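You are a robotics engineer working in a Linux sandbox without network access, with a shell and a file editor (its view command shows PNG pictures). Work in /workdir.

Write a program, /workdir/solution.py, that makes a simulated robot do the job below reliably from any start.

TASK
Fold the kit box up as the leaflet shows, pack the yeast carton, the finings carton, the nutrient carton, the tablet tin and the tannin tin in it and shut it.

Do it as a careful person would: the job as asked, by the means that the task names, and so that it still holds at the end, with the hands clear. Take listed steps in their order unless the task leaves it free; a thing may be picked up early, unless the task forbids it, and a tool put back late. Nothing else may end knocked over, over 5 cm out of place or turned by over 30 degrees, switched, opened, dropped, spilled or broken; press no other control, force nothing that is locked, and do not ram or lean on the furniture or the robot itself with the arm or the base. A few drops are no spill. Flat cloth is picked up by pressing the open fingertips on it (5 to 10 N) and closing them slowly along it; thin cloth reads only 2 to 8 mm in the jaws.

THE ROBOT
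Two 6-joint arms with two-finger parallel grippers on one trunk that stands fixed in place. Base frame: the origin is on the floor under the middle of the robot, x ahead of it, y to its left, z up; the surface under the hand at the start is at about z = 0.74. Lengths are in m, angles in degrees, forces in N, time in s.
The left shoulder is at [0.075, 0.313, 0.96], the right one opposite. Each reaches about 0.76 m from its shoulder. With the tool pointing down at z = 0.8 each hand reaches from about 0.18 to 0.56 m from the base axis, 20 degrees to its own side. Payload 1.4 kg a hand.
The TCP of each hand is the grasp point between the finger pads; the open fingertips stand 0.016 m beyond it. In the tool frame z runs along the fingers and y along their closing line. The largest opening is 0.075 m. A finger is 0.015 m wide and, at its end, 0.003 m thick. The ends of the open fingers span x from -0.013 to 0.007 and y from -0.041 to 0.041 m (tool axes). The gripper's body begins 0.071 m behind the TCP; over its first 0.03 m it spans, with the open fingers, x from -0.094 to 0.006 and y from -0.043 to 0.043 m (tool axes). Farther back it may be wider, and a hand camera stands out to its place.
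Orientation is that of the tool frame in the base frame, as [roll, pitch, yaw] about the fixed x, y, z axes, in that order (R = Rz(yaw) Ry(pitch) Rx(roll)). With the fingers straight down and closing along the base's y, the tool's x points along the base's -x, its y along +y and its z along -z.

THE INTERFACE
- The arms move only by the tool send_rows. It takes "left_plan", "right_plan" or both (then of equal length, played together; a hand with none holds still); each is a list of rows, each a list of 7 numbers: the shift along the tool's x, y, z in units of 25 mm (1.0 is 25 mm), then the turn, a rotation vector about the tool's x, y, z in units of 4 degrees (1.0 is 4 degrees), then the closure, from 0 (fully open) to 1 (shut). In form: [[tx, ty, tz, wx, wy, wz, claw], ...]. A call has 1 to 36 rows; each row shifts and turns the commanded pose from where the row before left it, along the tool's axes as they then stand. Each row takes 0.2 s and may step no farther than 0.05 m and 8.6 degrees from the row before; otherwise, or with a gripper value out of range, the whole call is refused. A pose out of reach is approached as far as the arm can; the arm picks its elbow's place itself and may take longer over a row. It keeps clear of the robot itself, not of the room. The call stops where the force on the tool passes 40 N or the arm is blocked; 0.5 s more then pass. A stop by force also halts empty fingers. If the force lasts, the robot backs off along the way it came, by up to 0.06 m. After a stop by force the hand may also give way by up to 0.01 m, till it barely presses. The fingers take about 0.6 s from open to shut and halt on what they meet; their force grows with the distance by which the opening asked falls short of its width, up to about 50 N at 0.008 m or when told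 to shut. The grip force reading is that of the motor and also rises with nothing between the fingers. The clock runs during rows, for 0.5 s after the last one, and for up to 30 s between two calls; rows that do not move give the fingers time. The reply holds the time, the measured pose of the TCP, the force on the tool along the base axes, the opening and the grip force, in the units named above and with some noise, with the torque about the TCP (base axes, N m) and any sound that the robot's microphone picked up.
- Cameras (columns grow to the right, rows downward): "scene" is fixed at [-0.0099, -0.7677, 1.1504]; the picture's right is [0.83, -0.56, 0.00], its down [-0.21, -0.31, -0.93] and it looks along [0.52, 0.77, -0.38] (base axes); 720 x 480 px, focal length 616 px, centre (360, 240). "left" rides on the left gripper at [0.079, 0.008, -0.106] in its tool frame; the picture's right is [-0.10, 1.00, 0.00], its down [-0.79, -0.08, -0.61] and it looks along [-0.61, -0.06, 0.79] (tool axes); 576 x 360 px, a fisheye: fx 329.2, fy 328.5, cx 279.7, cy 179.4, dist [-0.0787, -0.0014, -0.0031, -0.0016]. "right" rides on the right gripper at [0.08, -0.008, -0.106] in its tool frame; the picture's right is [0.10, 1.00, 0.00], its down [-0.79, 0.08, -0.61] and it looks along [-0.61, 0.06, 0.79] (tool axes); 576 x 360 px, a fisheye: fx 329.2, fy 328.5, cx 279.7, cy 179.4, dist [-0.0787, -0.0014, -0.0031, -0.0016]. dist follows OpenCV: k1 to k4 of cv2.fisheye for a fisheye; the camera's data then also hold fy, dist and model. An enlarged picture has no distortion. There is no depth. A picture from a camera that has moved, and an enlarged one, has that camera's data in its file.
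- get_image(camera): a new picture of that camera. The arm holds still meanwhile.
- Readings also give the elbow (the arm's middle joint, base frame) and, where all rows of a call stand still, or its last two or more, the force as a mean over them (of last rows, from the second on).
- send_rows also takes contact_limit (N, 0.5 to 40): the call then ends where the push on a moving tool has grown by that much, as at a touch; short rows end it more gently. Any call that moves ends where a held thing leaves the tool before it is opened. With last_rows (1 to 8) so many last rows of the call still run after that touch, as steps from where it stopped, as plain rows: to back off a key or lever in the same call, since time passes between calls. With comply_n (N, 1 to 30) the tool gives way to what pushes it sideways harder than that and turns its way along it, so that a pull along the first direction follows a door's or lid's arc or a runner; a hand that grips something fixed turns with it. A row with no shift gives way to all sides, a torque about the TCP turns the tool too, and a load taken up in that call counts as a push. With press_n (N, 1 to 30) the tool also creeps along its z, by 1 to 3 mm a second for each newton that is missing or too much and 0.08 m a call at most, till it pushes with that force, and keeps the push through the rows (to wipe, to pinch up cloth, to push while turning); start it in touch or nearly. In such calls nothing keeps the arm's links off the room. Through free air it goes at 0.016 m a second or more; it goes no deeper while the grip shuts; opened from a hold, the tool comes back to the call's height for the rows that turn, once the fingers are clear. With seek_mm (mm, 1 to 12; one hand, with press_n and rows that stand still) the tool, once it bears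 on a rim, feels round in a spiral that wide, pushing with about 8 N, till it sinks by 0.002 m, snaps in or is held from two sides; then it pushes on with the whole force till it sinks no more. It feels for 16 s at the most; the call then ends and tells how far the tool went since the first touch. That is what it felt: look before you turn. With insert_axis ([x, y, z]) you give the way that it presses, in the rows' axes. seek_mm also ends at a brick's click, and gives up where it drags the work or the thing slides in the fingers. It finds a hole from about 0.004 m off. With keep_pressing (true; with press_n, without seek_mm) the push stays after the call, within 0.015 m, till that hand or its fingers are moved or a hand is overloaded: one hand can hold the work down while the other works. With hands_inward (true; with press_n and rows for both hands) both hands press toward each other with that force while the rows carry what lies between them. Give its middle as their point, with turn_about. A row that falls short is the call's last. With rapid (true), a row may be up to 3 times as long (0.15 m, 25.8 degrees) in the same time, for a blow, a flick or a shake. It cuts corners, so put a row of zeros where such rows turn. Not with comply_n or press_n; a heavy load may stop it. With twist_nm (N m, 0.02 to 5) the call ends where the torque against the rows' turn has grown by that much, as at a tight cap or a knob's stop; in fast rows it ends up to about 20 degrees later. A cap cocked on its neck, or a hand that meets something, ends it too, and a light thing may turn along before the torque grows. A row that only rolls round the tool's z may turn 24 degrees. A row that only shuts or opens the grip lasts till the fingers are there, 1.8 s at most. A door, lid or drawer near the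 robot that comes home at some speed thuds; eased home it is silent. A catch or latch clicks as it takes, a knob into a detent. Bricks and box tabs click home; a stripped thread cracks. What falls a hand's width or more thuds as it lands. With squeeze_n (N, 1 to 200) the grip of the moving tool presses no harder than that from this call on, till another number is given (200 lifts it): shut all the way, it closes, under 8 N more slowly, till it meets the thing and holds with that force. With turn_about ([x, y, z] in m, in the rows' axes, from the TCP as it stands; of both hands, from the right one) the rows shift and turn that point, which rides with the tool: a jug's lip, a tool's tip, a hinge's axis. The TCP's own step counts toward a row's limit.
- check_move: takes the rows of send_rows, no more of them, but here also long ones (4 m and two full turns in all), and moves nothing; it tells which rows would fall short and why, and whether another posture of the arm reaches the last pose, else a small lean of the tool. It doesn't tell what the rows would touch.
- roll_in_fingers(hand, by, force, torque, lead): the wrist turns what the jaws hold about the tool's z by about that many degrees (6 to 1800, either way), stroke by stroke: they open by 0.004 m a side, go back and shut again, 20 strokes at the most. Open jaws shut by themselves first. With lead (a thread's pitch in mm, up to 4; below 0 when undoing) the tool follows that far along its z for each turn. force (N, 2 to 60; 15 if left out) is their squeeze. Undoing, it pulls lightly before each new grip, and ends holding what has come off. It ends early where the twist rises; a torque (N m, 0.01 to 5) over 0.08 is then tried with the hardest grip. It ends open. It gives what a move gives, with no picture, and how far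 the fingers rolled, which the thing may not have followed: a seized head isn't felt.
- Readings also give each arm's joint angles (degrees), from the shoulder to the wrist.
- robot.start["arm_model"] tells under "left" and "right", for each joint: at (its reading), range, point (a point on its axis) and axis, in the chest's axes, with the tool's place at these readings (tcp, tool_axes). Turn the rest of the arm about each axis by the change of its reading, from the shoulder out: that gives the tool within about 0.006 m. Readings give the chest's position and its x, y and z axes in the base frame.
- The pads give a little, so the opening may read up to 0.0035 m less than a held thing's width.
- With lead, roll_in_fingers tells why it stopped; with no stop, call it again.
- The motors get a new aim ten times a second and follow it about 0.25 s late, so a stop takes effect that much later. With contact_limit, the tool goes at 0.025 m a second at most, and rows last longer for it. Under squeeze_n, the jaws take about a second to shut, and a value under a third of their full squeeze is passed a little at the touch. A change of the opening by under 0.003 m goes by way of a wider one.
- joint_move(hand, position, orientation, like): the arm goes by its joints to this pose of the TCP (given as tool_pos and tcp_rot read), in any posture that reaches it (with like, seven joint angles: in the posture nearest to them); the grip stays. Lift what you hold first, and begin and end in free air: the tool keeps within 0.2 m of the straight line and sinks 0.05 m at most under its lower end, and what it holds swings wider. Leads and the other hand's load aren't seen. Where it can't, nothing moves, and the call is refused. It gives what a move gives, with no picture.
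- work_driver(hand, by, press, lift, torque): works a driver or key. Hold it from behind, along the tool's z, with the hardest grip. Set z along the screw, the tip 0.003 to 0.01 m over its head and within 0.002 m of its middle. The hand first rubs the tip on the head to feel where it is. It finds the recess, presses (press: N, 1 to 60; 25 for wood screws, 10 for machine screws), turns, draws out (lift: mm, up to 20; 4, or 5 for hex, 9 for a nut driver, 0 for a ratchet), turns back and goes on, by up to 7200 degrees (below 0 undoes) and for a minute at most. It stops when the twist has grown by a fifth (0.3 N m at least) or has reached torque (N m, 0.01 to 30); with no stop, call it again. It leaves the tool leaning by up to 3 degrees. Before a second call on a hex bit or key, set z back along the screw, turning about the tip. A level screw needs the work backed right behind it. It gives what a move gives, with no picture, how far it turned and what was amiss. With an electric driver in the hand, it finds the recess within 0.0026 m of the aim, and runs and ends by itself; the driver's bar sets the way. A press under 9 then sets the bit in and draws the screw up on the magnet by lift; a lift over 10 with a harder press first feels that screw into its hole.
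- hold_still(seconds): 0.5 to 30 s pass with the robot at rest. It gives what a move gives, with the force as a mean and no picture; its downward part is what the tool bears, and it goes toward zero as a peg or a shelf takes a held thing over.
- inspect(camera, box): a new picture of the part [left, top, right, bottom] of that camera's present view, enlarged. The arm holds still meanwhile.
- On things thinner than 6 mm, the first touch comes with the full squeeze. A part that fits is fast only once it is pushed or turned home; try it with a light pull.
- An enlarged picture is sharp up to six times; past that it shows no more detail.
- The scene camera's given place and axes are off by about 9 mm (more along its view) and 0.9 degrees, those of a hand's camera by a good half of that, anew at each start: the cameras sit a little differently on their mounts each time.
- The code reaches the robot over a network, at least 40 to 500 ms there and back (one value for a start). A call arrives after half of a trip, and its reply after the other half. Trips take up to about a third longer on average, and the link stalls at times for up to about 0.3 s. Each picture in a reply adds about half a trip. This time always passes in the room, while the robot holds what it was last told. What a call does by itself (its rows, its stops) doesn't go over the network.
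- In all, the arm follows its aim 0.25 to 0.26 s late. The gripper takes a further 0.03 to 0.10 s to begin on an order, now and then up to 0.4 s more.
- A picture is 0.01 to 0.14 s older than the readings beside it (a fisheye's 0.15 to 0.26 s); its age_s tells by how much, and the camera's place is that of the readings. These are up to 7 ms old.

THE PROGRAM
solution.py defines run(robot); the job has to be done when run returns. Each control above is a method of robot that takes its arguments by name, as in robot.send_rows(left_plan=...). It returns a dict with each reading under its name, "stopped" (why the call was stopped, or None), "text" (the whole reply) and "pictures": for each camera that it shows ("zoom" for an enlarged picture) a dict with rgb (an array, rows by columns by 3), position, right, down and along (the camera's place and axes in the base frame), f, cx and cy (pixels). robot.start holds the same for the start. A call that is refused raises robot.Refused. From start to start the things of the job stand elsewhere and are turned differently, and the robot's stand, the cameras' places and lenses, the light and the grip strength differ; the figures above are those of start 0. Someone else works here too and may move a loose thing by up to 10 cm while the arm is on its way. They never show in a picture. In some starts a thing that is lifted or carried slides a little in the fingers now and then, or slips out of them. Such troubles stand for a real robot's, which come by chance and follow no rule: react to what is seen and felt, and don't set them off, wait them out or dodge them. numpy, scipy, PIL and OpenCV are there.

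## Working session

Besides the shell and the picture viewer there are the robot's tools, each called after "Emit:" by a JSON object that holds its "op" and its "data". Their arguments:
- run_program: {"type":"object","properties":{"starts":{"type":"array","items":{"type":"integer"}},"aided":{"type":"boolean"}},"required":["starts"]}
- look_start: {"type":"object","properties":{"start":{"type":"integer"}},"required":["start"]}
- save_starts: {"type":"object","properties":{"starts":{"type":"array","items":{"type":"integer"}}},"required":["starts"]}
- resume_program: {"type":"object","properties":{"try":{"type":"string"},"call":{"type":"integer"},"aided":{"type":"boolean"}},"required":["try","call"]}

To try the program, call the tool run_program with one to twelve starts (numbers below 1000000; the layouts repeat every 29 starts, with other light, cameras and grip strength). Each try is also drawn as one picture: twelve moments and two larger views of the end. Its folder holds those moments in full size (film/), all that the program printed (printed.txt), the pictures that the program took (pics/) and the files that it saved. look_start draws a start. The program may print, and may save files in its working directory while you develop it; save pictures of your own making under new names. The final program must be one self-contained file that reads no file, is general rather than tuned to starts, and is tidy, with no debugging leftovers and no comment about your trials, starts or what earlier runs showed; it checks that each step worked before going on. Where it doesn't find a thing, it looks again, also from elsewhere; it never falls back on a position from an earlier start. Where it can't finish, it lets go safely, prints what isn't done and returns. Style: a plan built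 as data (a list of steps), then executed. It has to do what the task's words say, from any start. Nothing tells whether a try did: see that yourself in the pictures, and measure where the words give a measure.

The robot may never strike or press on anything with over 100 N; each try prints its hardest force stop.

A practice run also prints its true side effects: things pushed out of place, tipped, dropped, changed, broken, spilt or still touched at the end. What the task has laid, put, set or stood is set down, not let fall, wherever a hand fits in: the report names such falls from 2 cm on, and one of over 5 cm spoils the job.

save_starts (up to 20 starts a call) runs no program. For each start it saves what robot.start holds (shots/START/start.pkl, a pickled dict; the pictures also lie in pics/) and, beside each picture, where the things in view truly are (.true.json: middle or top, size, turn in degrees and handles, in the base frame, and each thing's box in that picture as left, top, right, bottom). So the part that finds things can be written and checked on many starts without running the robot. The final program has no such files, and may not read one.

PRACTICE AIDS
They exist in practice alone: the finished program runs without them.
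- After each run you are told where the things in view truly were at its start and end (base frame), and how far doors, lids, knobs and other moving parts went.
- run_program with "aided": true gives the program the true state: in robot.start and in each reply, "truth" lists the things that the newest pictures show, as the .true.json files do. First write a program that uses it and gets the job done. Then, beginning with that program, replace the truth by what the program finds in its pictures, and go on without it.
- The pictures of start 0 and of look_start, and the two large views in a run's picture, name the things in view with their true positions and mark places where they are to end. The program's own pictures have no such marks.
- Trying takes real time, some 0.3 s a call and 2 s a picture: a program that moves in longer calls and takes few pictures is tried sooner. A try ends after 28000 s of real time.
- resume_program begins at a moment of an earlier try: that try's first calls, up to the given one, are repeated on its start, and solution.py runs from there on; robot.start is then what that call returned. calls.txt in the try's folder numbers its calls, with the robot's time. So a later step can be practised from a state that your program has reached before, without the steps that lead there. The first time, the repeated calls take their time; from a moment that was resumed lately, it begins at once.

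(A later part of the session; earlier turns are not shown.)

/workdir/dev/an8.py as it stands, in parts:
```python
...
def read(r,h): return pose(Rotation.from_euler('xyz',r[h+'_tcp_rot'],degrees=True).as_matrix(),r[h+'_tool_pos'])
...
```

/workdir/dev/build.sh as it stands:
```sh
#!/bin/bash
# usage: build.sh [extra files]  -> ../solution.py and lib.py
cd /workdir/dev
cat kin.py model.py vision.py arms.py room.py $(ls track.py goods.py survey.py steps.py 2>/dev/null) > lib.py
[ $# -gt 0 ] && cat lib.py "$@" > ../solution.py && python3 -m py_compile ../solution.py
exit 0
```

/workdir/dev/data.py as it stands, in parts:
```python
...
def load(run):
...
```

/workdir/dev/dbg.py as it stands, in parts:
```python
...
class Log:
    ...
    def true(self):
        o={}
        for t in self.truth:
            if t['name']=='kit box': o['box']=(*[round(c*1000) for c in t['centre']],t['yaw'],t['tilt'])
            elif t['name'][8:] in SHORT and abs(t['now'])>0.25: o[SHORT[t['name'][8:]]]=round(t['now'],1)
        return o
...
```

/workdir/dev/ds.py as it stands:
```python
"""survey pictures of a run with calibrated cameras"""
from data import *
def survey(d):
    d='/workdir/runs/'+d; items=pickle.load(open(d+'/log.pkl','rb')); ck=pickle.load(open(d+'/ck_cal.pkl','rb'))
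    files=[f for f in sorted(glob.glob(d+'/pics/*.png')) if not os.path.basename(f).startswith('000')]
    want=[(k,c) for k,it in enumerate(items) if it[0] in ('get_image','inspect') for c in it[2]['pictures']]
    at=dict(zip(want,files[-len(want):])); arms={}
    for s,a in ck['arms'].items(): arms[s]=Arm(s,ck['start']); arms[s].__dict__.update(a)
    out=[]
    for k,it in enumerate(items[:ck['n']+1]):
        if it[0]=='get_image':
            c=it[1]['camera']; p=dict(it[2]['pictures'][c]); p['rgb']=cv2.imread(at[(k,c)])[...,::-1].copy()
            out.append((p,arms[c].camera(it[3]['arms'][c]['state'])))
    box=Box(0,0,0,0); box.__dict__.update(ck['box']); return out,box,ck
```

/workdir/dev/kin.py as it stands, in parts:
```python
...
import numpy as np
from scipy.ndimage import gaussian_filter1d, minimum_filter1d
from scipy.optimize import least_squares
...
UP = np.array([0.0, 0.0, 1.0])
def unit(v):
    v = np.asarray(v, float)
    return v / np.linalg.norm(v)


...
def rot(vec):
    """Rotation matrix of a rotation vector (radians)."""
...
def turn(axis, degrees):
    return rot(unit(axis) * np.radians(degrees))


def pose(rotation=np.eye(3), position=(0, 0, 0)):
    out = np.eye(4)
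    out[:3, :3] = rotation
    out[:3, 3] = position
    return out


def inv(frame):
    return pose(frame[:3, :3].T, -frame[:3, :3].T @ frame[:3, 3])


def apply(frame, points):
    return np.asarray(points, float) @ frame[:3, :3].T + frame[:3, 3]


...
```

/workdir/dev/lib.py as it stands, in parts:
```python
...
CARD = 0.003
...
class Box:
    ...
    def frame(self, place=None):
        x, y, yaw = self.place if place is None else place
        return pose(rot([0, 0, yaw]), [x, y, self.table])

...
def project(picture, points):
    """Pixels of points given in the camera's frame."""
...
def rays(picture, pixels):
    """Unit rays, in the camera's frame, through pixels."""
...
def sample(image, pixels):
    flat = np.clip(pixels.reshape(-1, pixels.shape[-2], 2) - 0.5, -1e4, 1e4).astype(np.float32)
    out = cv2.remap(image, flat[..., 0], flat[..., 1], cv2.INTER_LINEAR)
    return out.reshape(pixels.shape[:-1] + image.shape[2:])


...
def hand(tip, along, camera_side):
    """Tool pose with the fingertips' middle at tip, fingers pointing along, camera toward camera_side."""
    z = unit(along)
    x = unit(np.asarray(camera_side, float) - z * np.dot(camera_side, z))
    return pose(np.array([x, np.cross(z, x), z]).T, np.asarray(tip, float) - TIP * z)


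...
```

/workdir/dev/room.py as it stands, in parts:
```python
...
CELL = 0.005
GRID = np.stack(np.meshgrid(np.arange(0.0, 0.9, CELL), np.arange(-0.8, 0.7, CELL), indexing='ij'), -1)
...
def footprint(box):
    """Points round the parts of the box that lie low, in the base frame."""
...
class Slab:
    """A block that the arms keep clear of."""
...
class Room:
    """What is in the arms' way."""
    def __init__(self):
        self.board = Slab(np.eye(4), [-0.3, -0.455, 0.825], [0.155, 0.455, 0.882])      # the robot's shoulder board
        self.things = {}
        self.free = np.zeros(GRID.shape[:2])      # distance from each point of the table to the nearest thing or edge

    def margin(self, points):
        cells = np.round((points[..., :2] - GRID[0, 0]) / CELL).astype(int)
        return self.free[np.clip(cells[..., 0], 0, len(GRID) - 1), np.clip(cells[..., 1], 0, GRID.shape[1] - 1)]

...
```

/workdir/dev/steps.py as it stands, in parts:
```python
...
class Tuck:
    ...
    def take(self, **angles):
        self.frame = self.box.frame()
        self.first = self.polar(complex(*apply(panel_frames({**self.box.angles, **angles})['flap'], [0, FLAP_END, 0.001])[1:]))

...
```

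View /workdir/pics/m.png

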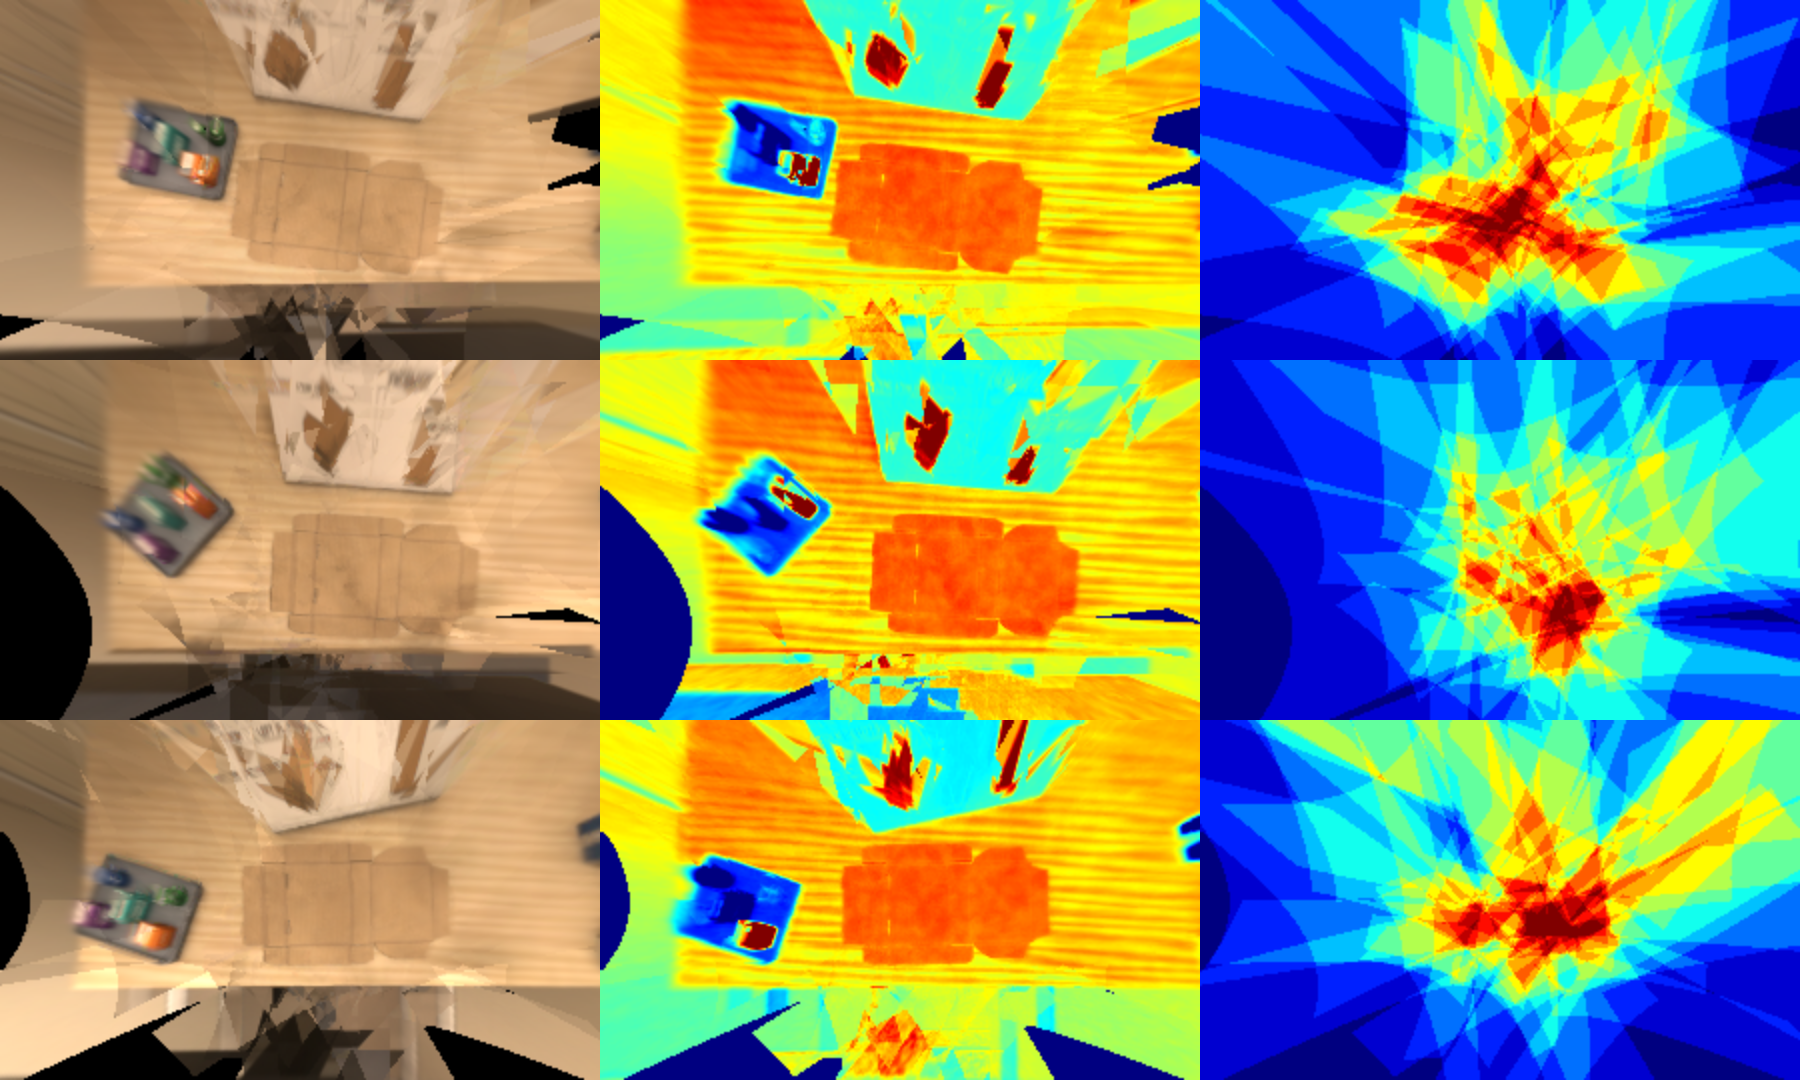

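```bash
cd /workdir/dev; python3 - <<'E'
from data import *
np.set_printoptions(precision=2,suppress=True,linewidth=200)
from matplotlib import cm
E
python3 - <<'E'
from data import *
np.set_printoptions(precision=2,suppress=True,linewidth=200)
H=np.zeros((400,500,3),np.float32); out={}; crops=[]
for s in range(20):
    S=pickle.load(open(f'../shots/{s}/start.pkl','rb'))
    for c in ('left','right'):
        T=json.load(open(f'../shots/{s}/pics/000_{c}.true.json'))['things']; rgb=S['pictures'][c]['rgb']
        lg=np.log(cv2.GaussianBlur(rgb.astype(np.float32),(0,0),.6)+4); L=lg.mean(2); ref=np.median(lg[L>np.percentile(L,60)],0); v=lg-ref
        a,b=v[...,0]-v[...,1],v[...,2]-v[...,1]
        things=[t for t in T if 'carton' in t['name'] or ' tin' in t['name']]
        if s==0 and c=='left' and things: print(things[0])
        for t in things:
            key=[k for k in t if 'box' in k or 'pix' in k][0]; l,u,r,d=map(int,t[key])
            if r-l<12 or l<3 or r>573 or d>250: continue
            A,B,V=a[u:d,l:r].ravel(),b[u:d,l:r].ravel(),v[u:d,l:r].mean(2).ravel()
            for x,y in zip(A,B): H[int(np.clip(200-y*100,0,399)),int(np.clip(250+x*100,0,499))]+=np.array({'yeast':(1,0,1),'finin':(0,1,1),'nutri':(1,.5,0),'table':(.2,.2,1),'tanni':(0,1,0)}[t['name'][:5]])
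            if len(crops)<40 and r-l>30: crops.append(cv2.resize(rgb[max(0,u-4):d+4,max(0,l-4):r+4],(100,100)))
        H[np.clip(200-b[::4,::4]*100,0,399).astype(int),np.clip(250+a[::4,::4]*100,0,499).astype(int)]+=.05
im=np.clip(np.log1p(H)*110,0,255).astype(np.uint8)
for k in range(0,500,50): im[:,k]=np.maximum(im[:,k],70); im[min(k,399)]=np.maximum(im[min(k,399)],70)
im=cv2.resize(im,None,fx=2,fy=2)
while len(crops)<40: crops.append(crops[0]*0)
cv2.imwrite('/workdir/pics/m.png',np.hstack([im,np.vstack([np.hstack(crops[k:k+5]) for k in range(0,40,5)])])[...,::-1])
E
```

```text
{'name': 'yeast carton', 'centre': [0.448, 0.194, 0.754], 'size': [0.055, 0.036, 0.02], 'yaw': 77.0, 'tilt': 0, 'foot_top_z': [0.744, 0.764], 'box': [83, 173, 119, 206]}Traceback (most recent call last):
  File "<stdin>", line 3, in <module>
ModuleNotFoundError: No module named 'matplotlib'
Traceback (most recent call last):
  File "<stdin>", line 13, in <module>
IndexError: list index out of range
```

View /workdir/pics/m.png

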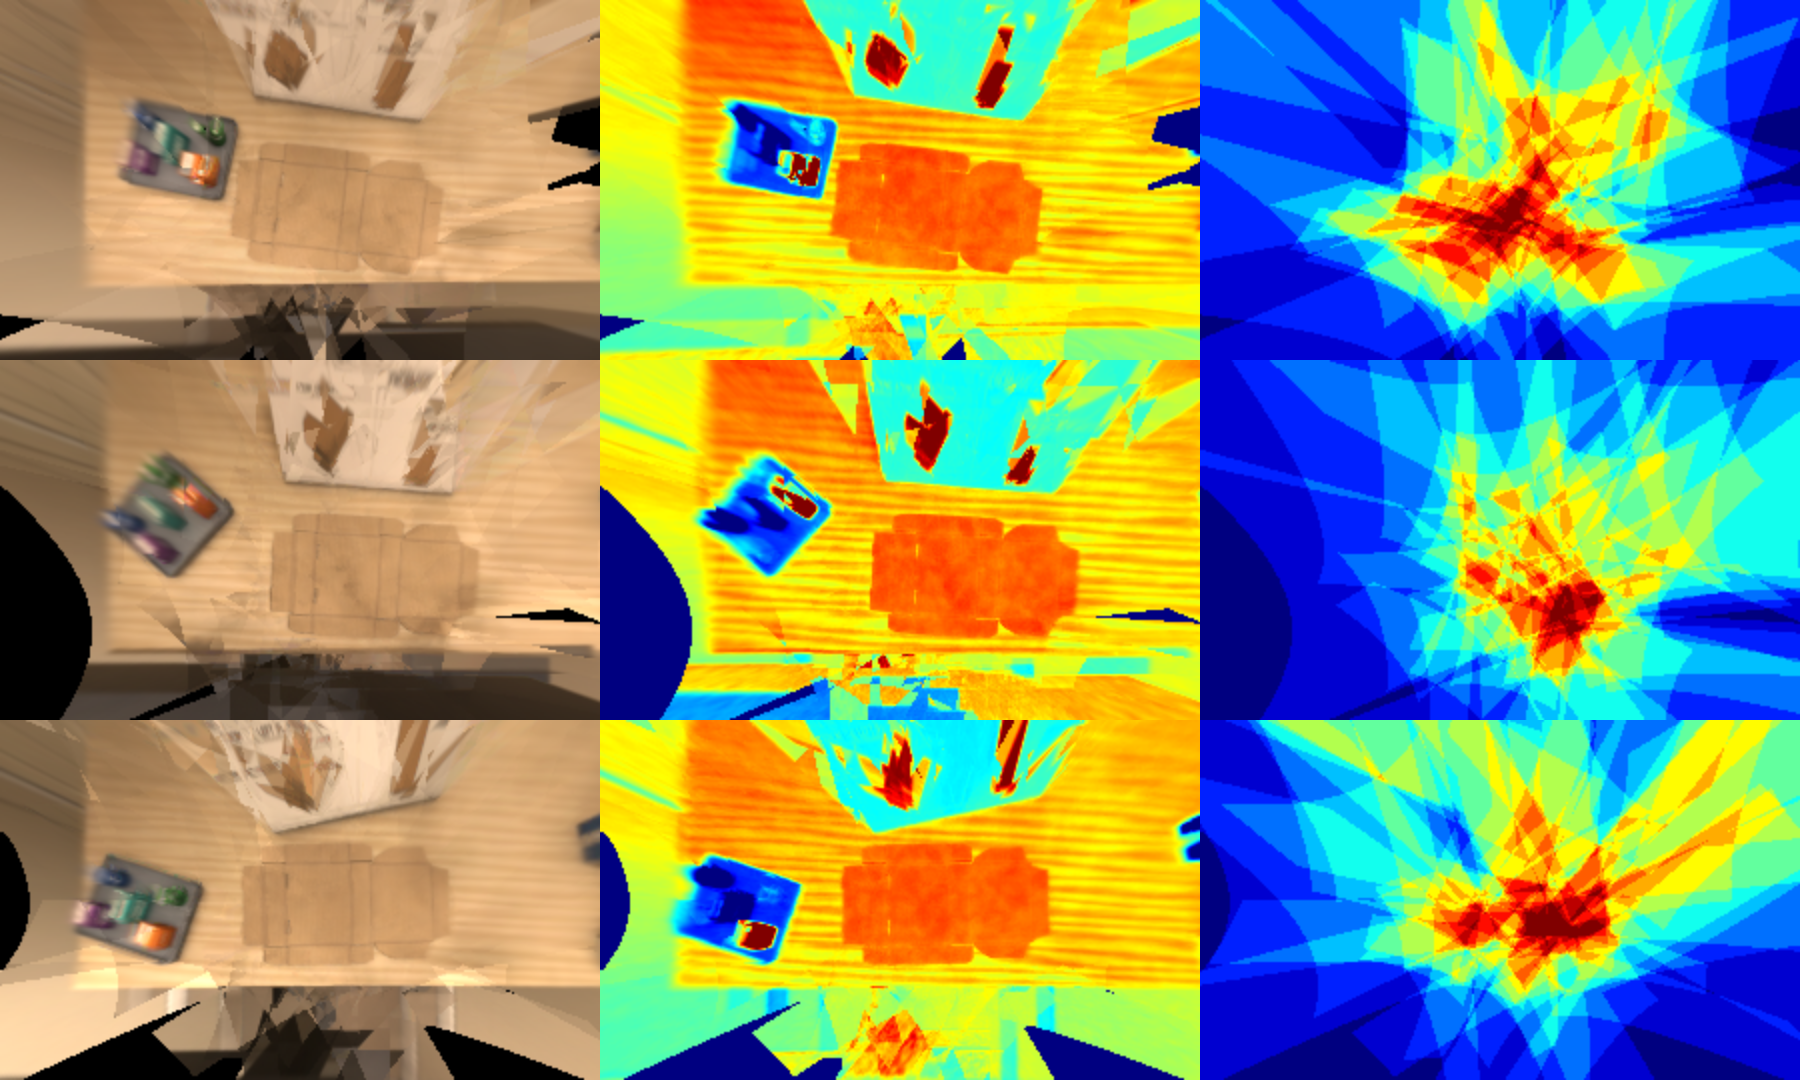

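```bash
cd /workdir/dev; python3 - <<'E'
from data import *
H=np.zeros((400,500,3),np.float32); out={}; crops=[]
for s in range(20):
    S=pickle.load(open(f'../shots/{s}/start.pkl','rb'))
    for c in ('left','right'):
        T=json.load(open(f'../shots/{s}/pics/000_{c}.true.json'))['things']; rgb=S['pictures'][c]['rgb']
        lg=np.log(cv2.GaussianBlur(rgb.astype(np.float32),(0,0),.6)+4); L=lg.mean(2); ref=np.median(lg[L>np.percentile(L,60)],0); v=lg-ref
        a,b=v[...,0]-v[...,1],v[...,2]-v[...,1]
        for t in [t for t in T if ('carton' in t['name'] or ' tin' in t['name']) and 'box' in t]:
            l,u,r,d=map(int,t['box'])
            if r-l<12 or l<3 or r>573 or d>250: continue
            A,B=a[u:d,l:r].ravel(),b[u:d,l:r].ravel()
            for x,y in zip(A,B): H[int(np.clip(200-y*100,0,399)),int(np.clip(250+x*100,0,499))]+=np.array({'yeast':(1,0,1),'finin':(0,1,1),'nutri':(1,.5,0),'table':(.2,.2,1),'tanni':(0,1,0)}[t['name'][:5]])
            if len(crops)<40 and r-l>30: crops.append(cv2.resize(rgb[max(0,u-4):d+4,max(0,l-4):r+4],(100,100)))
        H[np.clip(200-b[::4,::4]*100,0,399).astype(int),np.clip(250+a[::4,::4]*100,0,499).astype(int)]+=.05
im=np.clip(np.log1p(H)*110,0,255).astype(np.uint8)
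for k in range(0,500,50): im[:,k]=np.maximum(im[:,k],70); im[min(k,399)]=np.maximum(im[min(k,399)],70)
im=cv2.resize(im,None,fx=1.5,fy=1.5)
while len(crops)<40: crops.append(crops[0]*0)
cv2.imwrite('/workdir/pics/m.png',np.hstack([im,np.vstack([np.hstack(crops[k:k+6]) for k in range(0,36,6)])])[...,::-1])
E
```

```text
(no output)
```

View /workdir/pics/m.png

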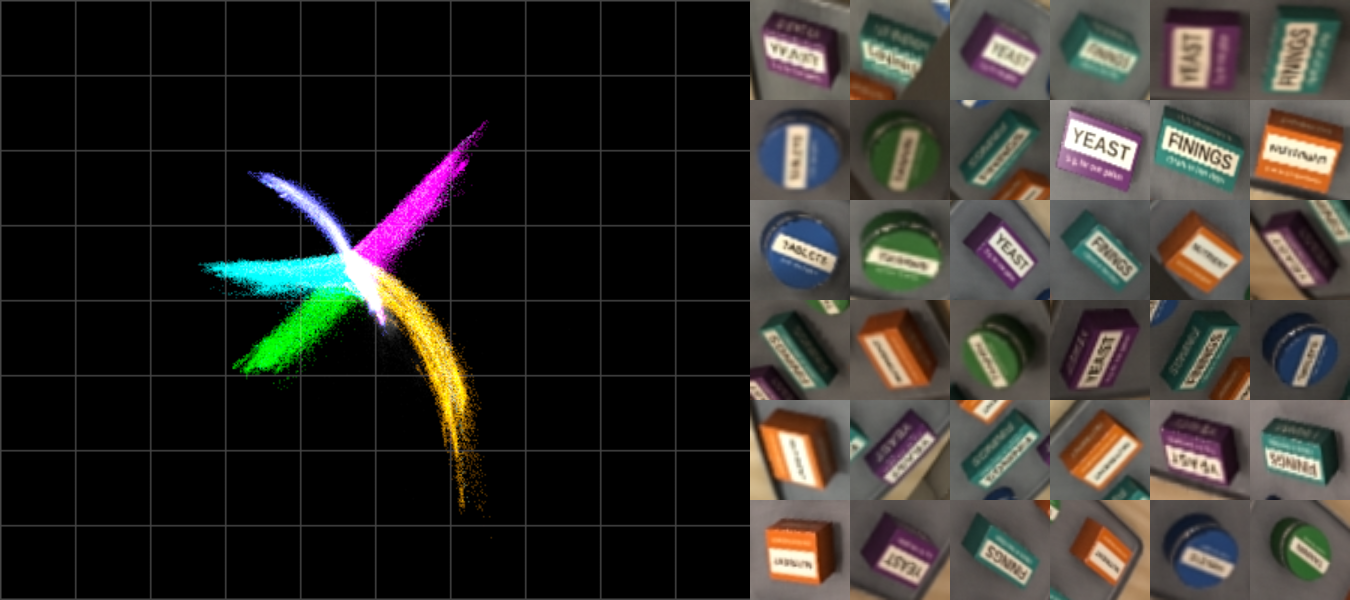

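```bash
cd /workdir/dev
cat > scan.py <<'E'


# ---------------------------------------------------------------- the table and what stands on it
def log_colours(picture, blur=0.6):
    return np.log(cv2.GaussianBlur(picture['rgb'].astype(np.float32), (0, 0), blur) + 4)


def in_view(pixels):
    """Whether a hand's camera sees these pixels, past its own open fingers."""
    u, v = np.abs(pixels[..., 0] - 280), pixels[..., 1]
    return (u < 270) & (v > 3) & (v < 255) & ((v < 110) | (u < 70) | (u > 0.75 * v + 30))


def card_colour(views, box):
    """The flat card's log colour in each view."""
    spots = apply(box.frame(), [(x, y, CARD) for x in np.linspace(-0.09, 0.09, 9) for y in np.linspace(-0.15, 0.28, 20)])
    pixels = [project(picture, apply(inv(camera), spots)) for picture, camera in views]
    return [np.median(sample(log_colours(picture), seen[in_view(seen)][None])[0], 0) for (picture, _), seen in zip(views, pixels)]


def mosaic(views, box):
    """Per cell of the table: the median warmth, and the step in brightness away from the robot."""
    points, layers = np.dstack([GRID, np.full(GRID.shape[:2], box.table)]), []
    for (picture, camera), card in zip(views, card_colour(views, box)):
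        pixels = project(picture, apply(inv(camera), points))
        colour = sample(log_colours(picture, 1.0), pixels) - card
        layer = np.dstack([colour[..., 0] - colour[..., 2], np.abs(gaussian_filter1d(colour.mean(2), 1, 0, order=1))])
        layers.append(np.ma.array(layer, mask=np.repeat(~in_view(pixels)[..., None], 2, 2)))
    return np.ma.median(np.ma.array(layers), 0).filled(0).astype(np.float32).transpose(2, 0, 1)


def best_fit(image, inside, outside, yaws, allowed, table):
    """The frame in which the image is highest within one rectangle (x0, x1, y0, y1) and lowest in the rest of another."""
    offsets, found = np.stack(np.meshgrid(*[np.arange(-56, 57) * CELL] * 2, indexing='ij'), -1), []
    for yaw in yaws:
        x, y = np.moveaxis(offsets @ turn(UP, yaw)[:2, :2], -1, 0)
        within, around = (np.clip(np.min([x - a, b - x, y - c, d - y], 0) / CELL + 0.5, 0, 1) for a, b, c, d in (inside, outside))
        around = around - within
        score = cv2.filter2D(image, -1, np.float32(within / within.sum() - around / max(around.sum(), 1)))
        at = np.unravel_index(np.where(allowed, score, -np.inf).argmax(), score.shape)
        found.append((score[at], yaw, *GRID[at]))
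    _, yaw, x, y = max(found)
    return pose(turn(UP, yaw), [x, y, table])


def scan_room(room, views, box):
    """Find the table's near edge, the tray and the leaflet, in pictures that show the flat blank."""
    warmth, step = mosaic(views, box)
    x, y, centre = GRID[..., 0], GRID[..., 1], box.frame()[:3, 3]
    near = footprint(box)[:, 0].min()
    line = (-0.004, 0.004, -0.28, 0.28)
    edge = best_fit(np.minimum(step, 0.04), line, (-0.004, 0.03, -0.28, 0.28), range(-4, 5, 2),
                    (x > near - 0.15) & (x < near + 0.02) & (np.abs(y - centre[1] / 2) < CELL), box.table)
    tray = best_fit(np.float32((warmth < -0.42) | (warmth > 0.35)), (-0.1, 0.1, -0.115, 0.115), (-0.125, 0.125, -0.14, 0.14),
                    range(-90, 90, 4), (x > edge[0, 3] + 0.06) & (np.abs(y) < 0.55), box.table)
    paper = np.float32((warmth < -0.24) & (Slab(tray, [-0.11, -0.125, -1], [0.11, 0.125, 1]).distance(np.dstack([GRID, x])) > 0))
    leaflet = best_fit(paper, (0, 0.035, -0.21, 0.21), (-0.035, 0.035, -0.25, 0.25), range(-45, 46, 2), x > centre[0] + 0.08, box.table)
    room.table, room.edge = box.table, edge
    room.things = {'tray': Slab(tray, [-0.1, -0.115, 0], [0.1, 0.115, 0.028]),
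                   'leaflet foot': Slab(leaflet, [-0.004, -0.225, 0], [0.2, 0.225, 0.01]),
                   'leaflet': Slab(leaflet @ pose(turn([0, 1, 0], 35)), [0, -0.225, 0], [0.01, 0.225, 0.32]),
                   'beyond': Slab(pose(position=(0, 0, box.table)), [0, -2, 0], [1, -0.74, 0.3])}
    room.map()
E
cat > goods.py <<'E'


# ---------------------------------------------------------------- the goods
# name: size, hue, place in the box
GOODS = {'yeast carton': ((0.055, 0.036, 0.020), 48, (0.043, -0.028)),
         'finings carton': ((0.070, 0.030, 0.022), 183, (-0.036, -0.028)),
         'nutrient carton': ((0.050, 0.040, 0.022), 302, (0.0, 0.031)),
         'tablet tin': ((0.040, 0.040, 0.022), 137, (0.056, 0.031)),
         'tannin tin': ((0.040, 0.040, 0.022), 220, (-0.056, 0.031))}
COMPASS = np.array([np.cos(np.arange(24) * np.pi / 12), np.sin(np.arange(24) * np.pi / 12)])


class Good:
    """A carton or tin as it lies: the frame under its middle, its size along that frame, and how badly it fitted."""

    def __init__(self, name, frame, size, misfit):
        self.name, self.frame, self.size, self.misfit = name, frame, np.array(size), misfit
        self.round = 'tin' in name and size[0] == size[1]

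    def corners(self):
        rim = COMPASS.T if self.round else np.array([(1, 1), (1, -1), (-1, 1), (-1, -1)])
        return np.vstack([np.c_[rim * self.size[:2] / 2, np.full(len(rim), z)] for z in (0, self.size[2])])

    def slab(self):
        return Slab(self.frame, self.size * [-0.5, -0.5, 0], self.size * [0.5, 0.5, 1])


def colour_blobs(picture, card, name):
    """Outlines (pixels) of the patches that have this thing's colour; card is the card's log colour in that camera."""
    logs = log_colours(picture) - card
    red, blue = logs[..., 0] - logs[..., 1] + 0.13, logs[..., 2] - logs[..., 1] - 0.25
    off = (np.degrees(np.arctan2(blue, red)) - GOODS[name][1] + 180) % 360 - 180
    mask = (np.abs(off) < 21) & (np.hypot(red, blue) > 0.19) & (picture['rgb'].max(2) > 20)
    if 'nutrient' in name:
        mask = (red > 0.36 + 0.2 * np.maximum(0, -blue - 0.55)) & (blue < -0.25) & (logs.mean(2) > np.percentile(logs.mean(2), 80) - 1.6)
    mask = cv2.morphologyEx(np.uint8(mask), cv2.MORPH_OPEN, np.ones((2, 2), np.uint8)) & mask
    count, labels, stats, _ = cv2.connectedComponentsWithStats(cv2.dilate(mask, np.ones((9, 9), np.uint8)))
    blobs = [np.argwhere((labels == k) & (mask > 0))[:, ::-1] for k in 1 + np.argsort(-stats[1:, 4])[:4]]
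    return [cv2.convexHull(np.int32(blob))[:, 0] + 0.5 for blob in blobs if len(blob) > 60]


def find_good(name, picture, camera, card, floor):
    """The thing as it best explains a patch of its colour, or None."""
    found, size = [], GOODS[name][0]
    for outline in colour_blobs(picture, card, name):
        lines = rays(picture, outline) @ camera[:3, :3].T
        sight = unit(lines.min(0) + lines.max(0))
        if sight[2] > -0.4:
            continue
        distance = (floor + 0.011 - camera[2, 3]) / sight[2]
        middle, facing = camera[:3, 3] + distance * sight, hand(np.zeros(3), sight, [1, 0.1, 0])[:3, :3]

        def reach(directions):
            local = directions @ facing
            return (local[:, :2] / local[:, 2:] @ COMPASS).max(0) * distance
        for posture, order in enumerate(((0, 1, 2), (0, 2, 1), (1, 2, 0))):
            good = Good(name, None, np.take(size, order), 0.0)

            def misses(x):
                good.frame = pose(rot([0, 0, x[2]]), [x[0], x[1], floor])
                return reach(apply(good.frame, good.corners()) - camera[:3, 3]) - reach(lines)
            yaw = min(np.radians(np.arange(0, 180, 15)), key=lambda yaw: np.std(misses([*middle[:2], yaw])))
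            fit = least_squares(misses, [*middle[:2], yaw], x_scale=[0.001, 0.001, 0.03], max_nfev=15)
            good.misfit = np.sqrt(np.mean(misses(fit.x) ** 2)) + 0.0008 * (posture > 0)
            found.append(good)
    return min((good for good in found if good.misfit < 0.012), key=lambda good: good.misfit, default=None)
E
python3 - <<'E'
s=open('room.py').read()
s=s.replace("""    def margin(self, points):""","""    def map(self):
        points = np.dstack([GRID, np.full(GRID.shape[:2], self.table)])
        free = apply(inv(self.edge), points)[..., 0] > 0
        for slab in self.things.values():
            free &= slab.distance(points) > 0.001
        self.free = distance_transform_edt(free) * CELL

    def margin(self, points):""").replace("        self.things = {}\n","        self.things, self.table, self.edge = {}, None, None\n")
open('room.py','w').write(s)
s=open('kin.py').read()
print(s[:600])
s=s.replace("from scipy.ndimage import ","from scipy.ndimage import distance_transform_edt, ")
open('kin.py','w').write(s)
s=open('build.sh').read().replace("track.py goods.py survey.py steps.py","scan.py track.py goods.py survey.py steps.py pack.py")
open('build.sh','w').write(s)
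E
./build.sh; cat > t8.py <<'E'
from ds import *
import time
np.set_printoptions(precision=1,suppress=True,linewidth=200)
for d in ('027_start12','027_start8','021_start4'):
    views,box,ck=survey(d); r=Room(); t=time.time(); scan_room(r,views,box); T={t['name']:t for t in ck['start'].get('truth',[])+ck.get('truth',[])}
    yaw=lambda f: round(np.degrees(np.arctan2(f[1,0],f[0,0])))
    print(d,round(time.time()-t,1),'edge',r.edge[:2,3]*1000,yaw(r.edge),[(n,r.things[n].frame[:2,3]*1000,yaw(r.things[n].frame)) for n in ('tray','leaflet foot')],[(n,T[n]['centre'],T[n]['yaw']) for n in T if 'tray' in n or 'leaf' in n])
    cards=card_colour(views,box); b=T['kit box']; G=box.frame()@inv(pose(rot([0,0,np.radians(b['yaw'])]),[*b['centre'][:2],box.table]))
    for n in GOODS:
        o=[]
        for (p,c),card in zip(views,cards):
            g=find_good(n,p,c,card,box.table+.003)
            if g and g.misfit<.003 and n in T: e=(g.frame[:3,3]-apply(G,T[n]['centre']))[:2]*1000; o.append('(%.0f,%.0f,%.0f m%.1f%s)'%(*e,0 if g.round else (yaw(g.frame)-T[n]['yaw']+90)%180-90,g.misfit*1000,'' if g.size[2]<.025 else ' S'))
        print('  ',n,*o)
E
python3 t8.py
```

```text
import itertools
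import re

import cv2
import numpy as np
from scipy.ndimage import gaussian_filter1d, minimum_filter1d
from scipy.optimize import least_squares
from scipy.spatial import cKDTree
from scipy.spatial.transform import Rotation


# ---------------------------------------------------------------- geometry
UP = np.array([0.0, 0.0, 1.0])


def unit(v):
    v = np.asarray(v, float)
    return v / np.linalg.norm(v)


def skew(v):
    return np.array([[0, -v[2], v[1]], [v[2], 0, -v[0]], [-v[1], v[0], 0]])


def rot(vec):
    """Rotation matrix of a rotation vector (radians)."""
    angle
027_start12 0.6 edge [115. -35.] 2 [('tray', array([515., 245.]), -10), ('leaflet foot', array([ 625., -155.]), -9)] []
   yeast carton
   finings carton (1,5,2 m1.1)
   nutrient carton (2,-0,0 m1.4)
   tablet tin (-1,2,0 m2.3)
   tannin tin (-0,8,0 m2.9) (2,-1,0 m1.1) (-2,-1,0 m1.2) (-3,3,0 m1.3) (-3,-1,0 m1.6) (2,1,0 m1.4)
027_start8 0.5 edge [215. -80.] -4 [('tray', array([505., 270.]), 46), ('leaflet foot', array([ 580., -225.]), -5)] []
   yeast carton
   finings carton (-4,7,4 m1.6)
   nutrient carton (5,11,0 m2.7) (-2,8,7 m2.3) (4,6,-3 m2.0)
   tablet tin (-1,8,0 m1.1)
   tannin tin (2,6,0 m2.3)
021_start4 0.5 edge [235. -45.] 0 [('tray', array([425., 345.]), -18), ('leaflet foot', array([ 665., -205.]), 13)] []
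   yeast carton
   finings carton (-0,13,-15 m2.1)
   nutrient carton
   tablet tin (3,4,0 m2.0)
   tannin tin (0,11,0 m1.2) (14,11,0 m0.7) (-1,3,0 m0.7) (1,11,0 m1.2)
```

```bash
cd /workdir/dev; wc -l kin.py model.py vision.py arms.py room.py scan.py goods.py survey.py steps.py dbg.py exp23.py exp17.py; cat build.sh
```

```text
   151 kin.py
    79 model.py
   211 vision.py
   255 arms.py
   117 room.py
    63 scan.py
    66 goods.py
   128 survey.py
   894 steps.py
   109 dbg.py
    24 exp23.py
    58 exp17.py
  2155 total
#!/bin/bash
# usage: build.sh [extra files]  -> ../solution.py and lib.py
cd /workdir/dev
cat kin.py model.py vision.py arms.py room.py $(ls scan.py track.py goods.py survey.py steps.py pack.py 2>/dev/null) > lib.py
[ $# -gt 0 ] && cat lib.py "$@" > ../solution.py && python3 -m py_compile ../solution.py
exit 0
```

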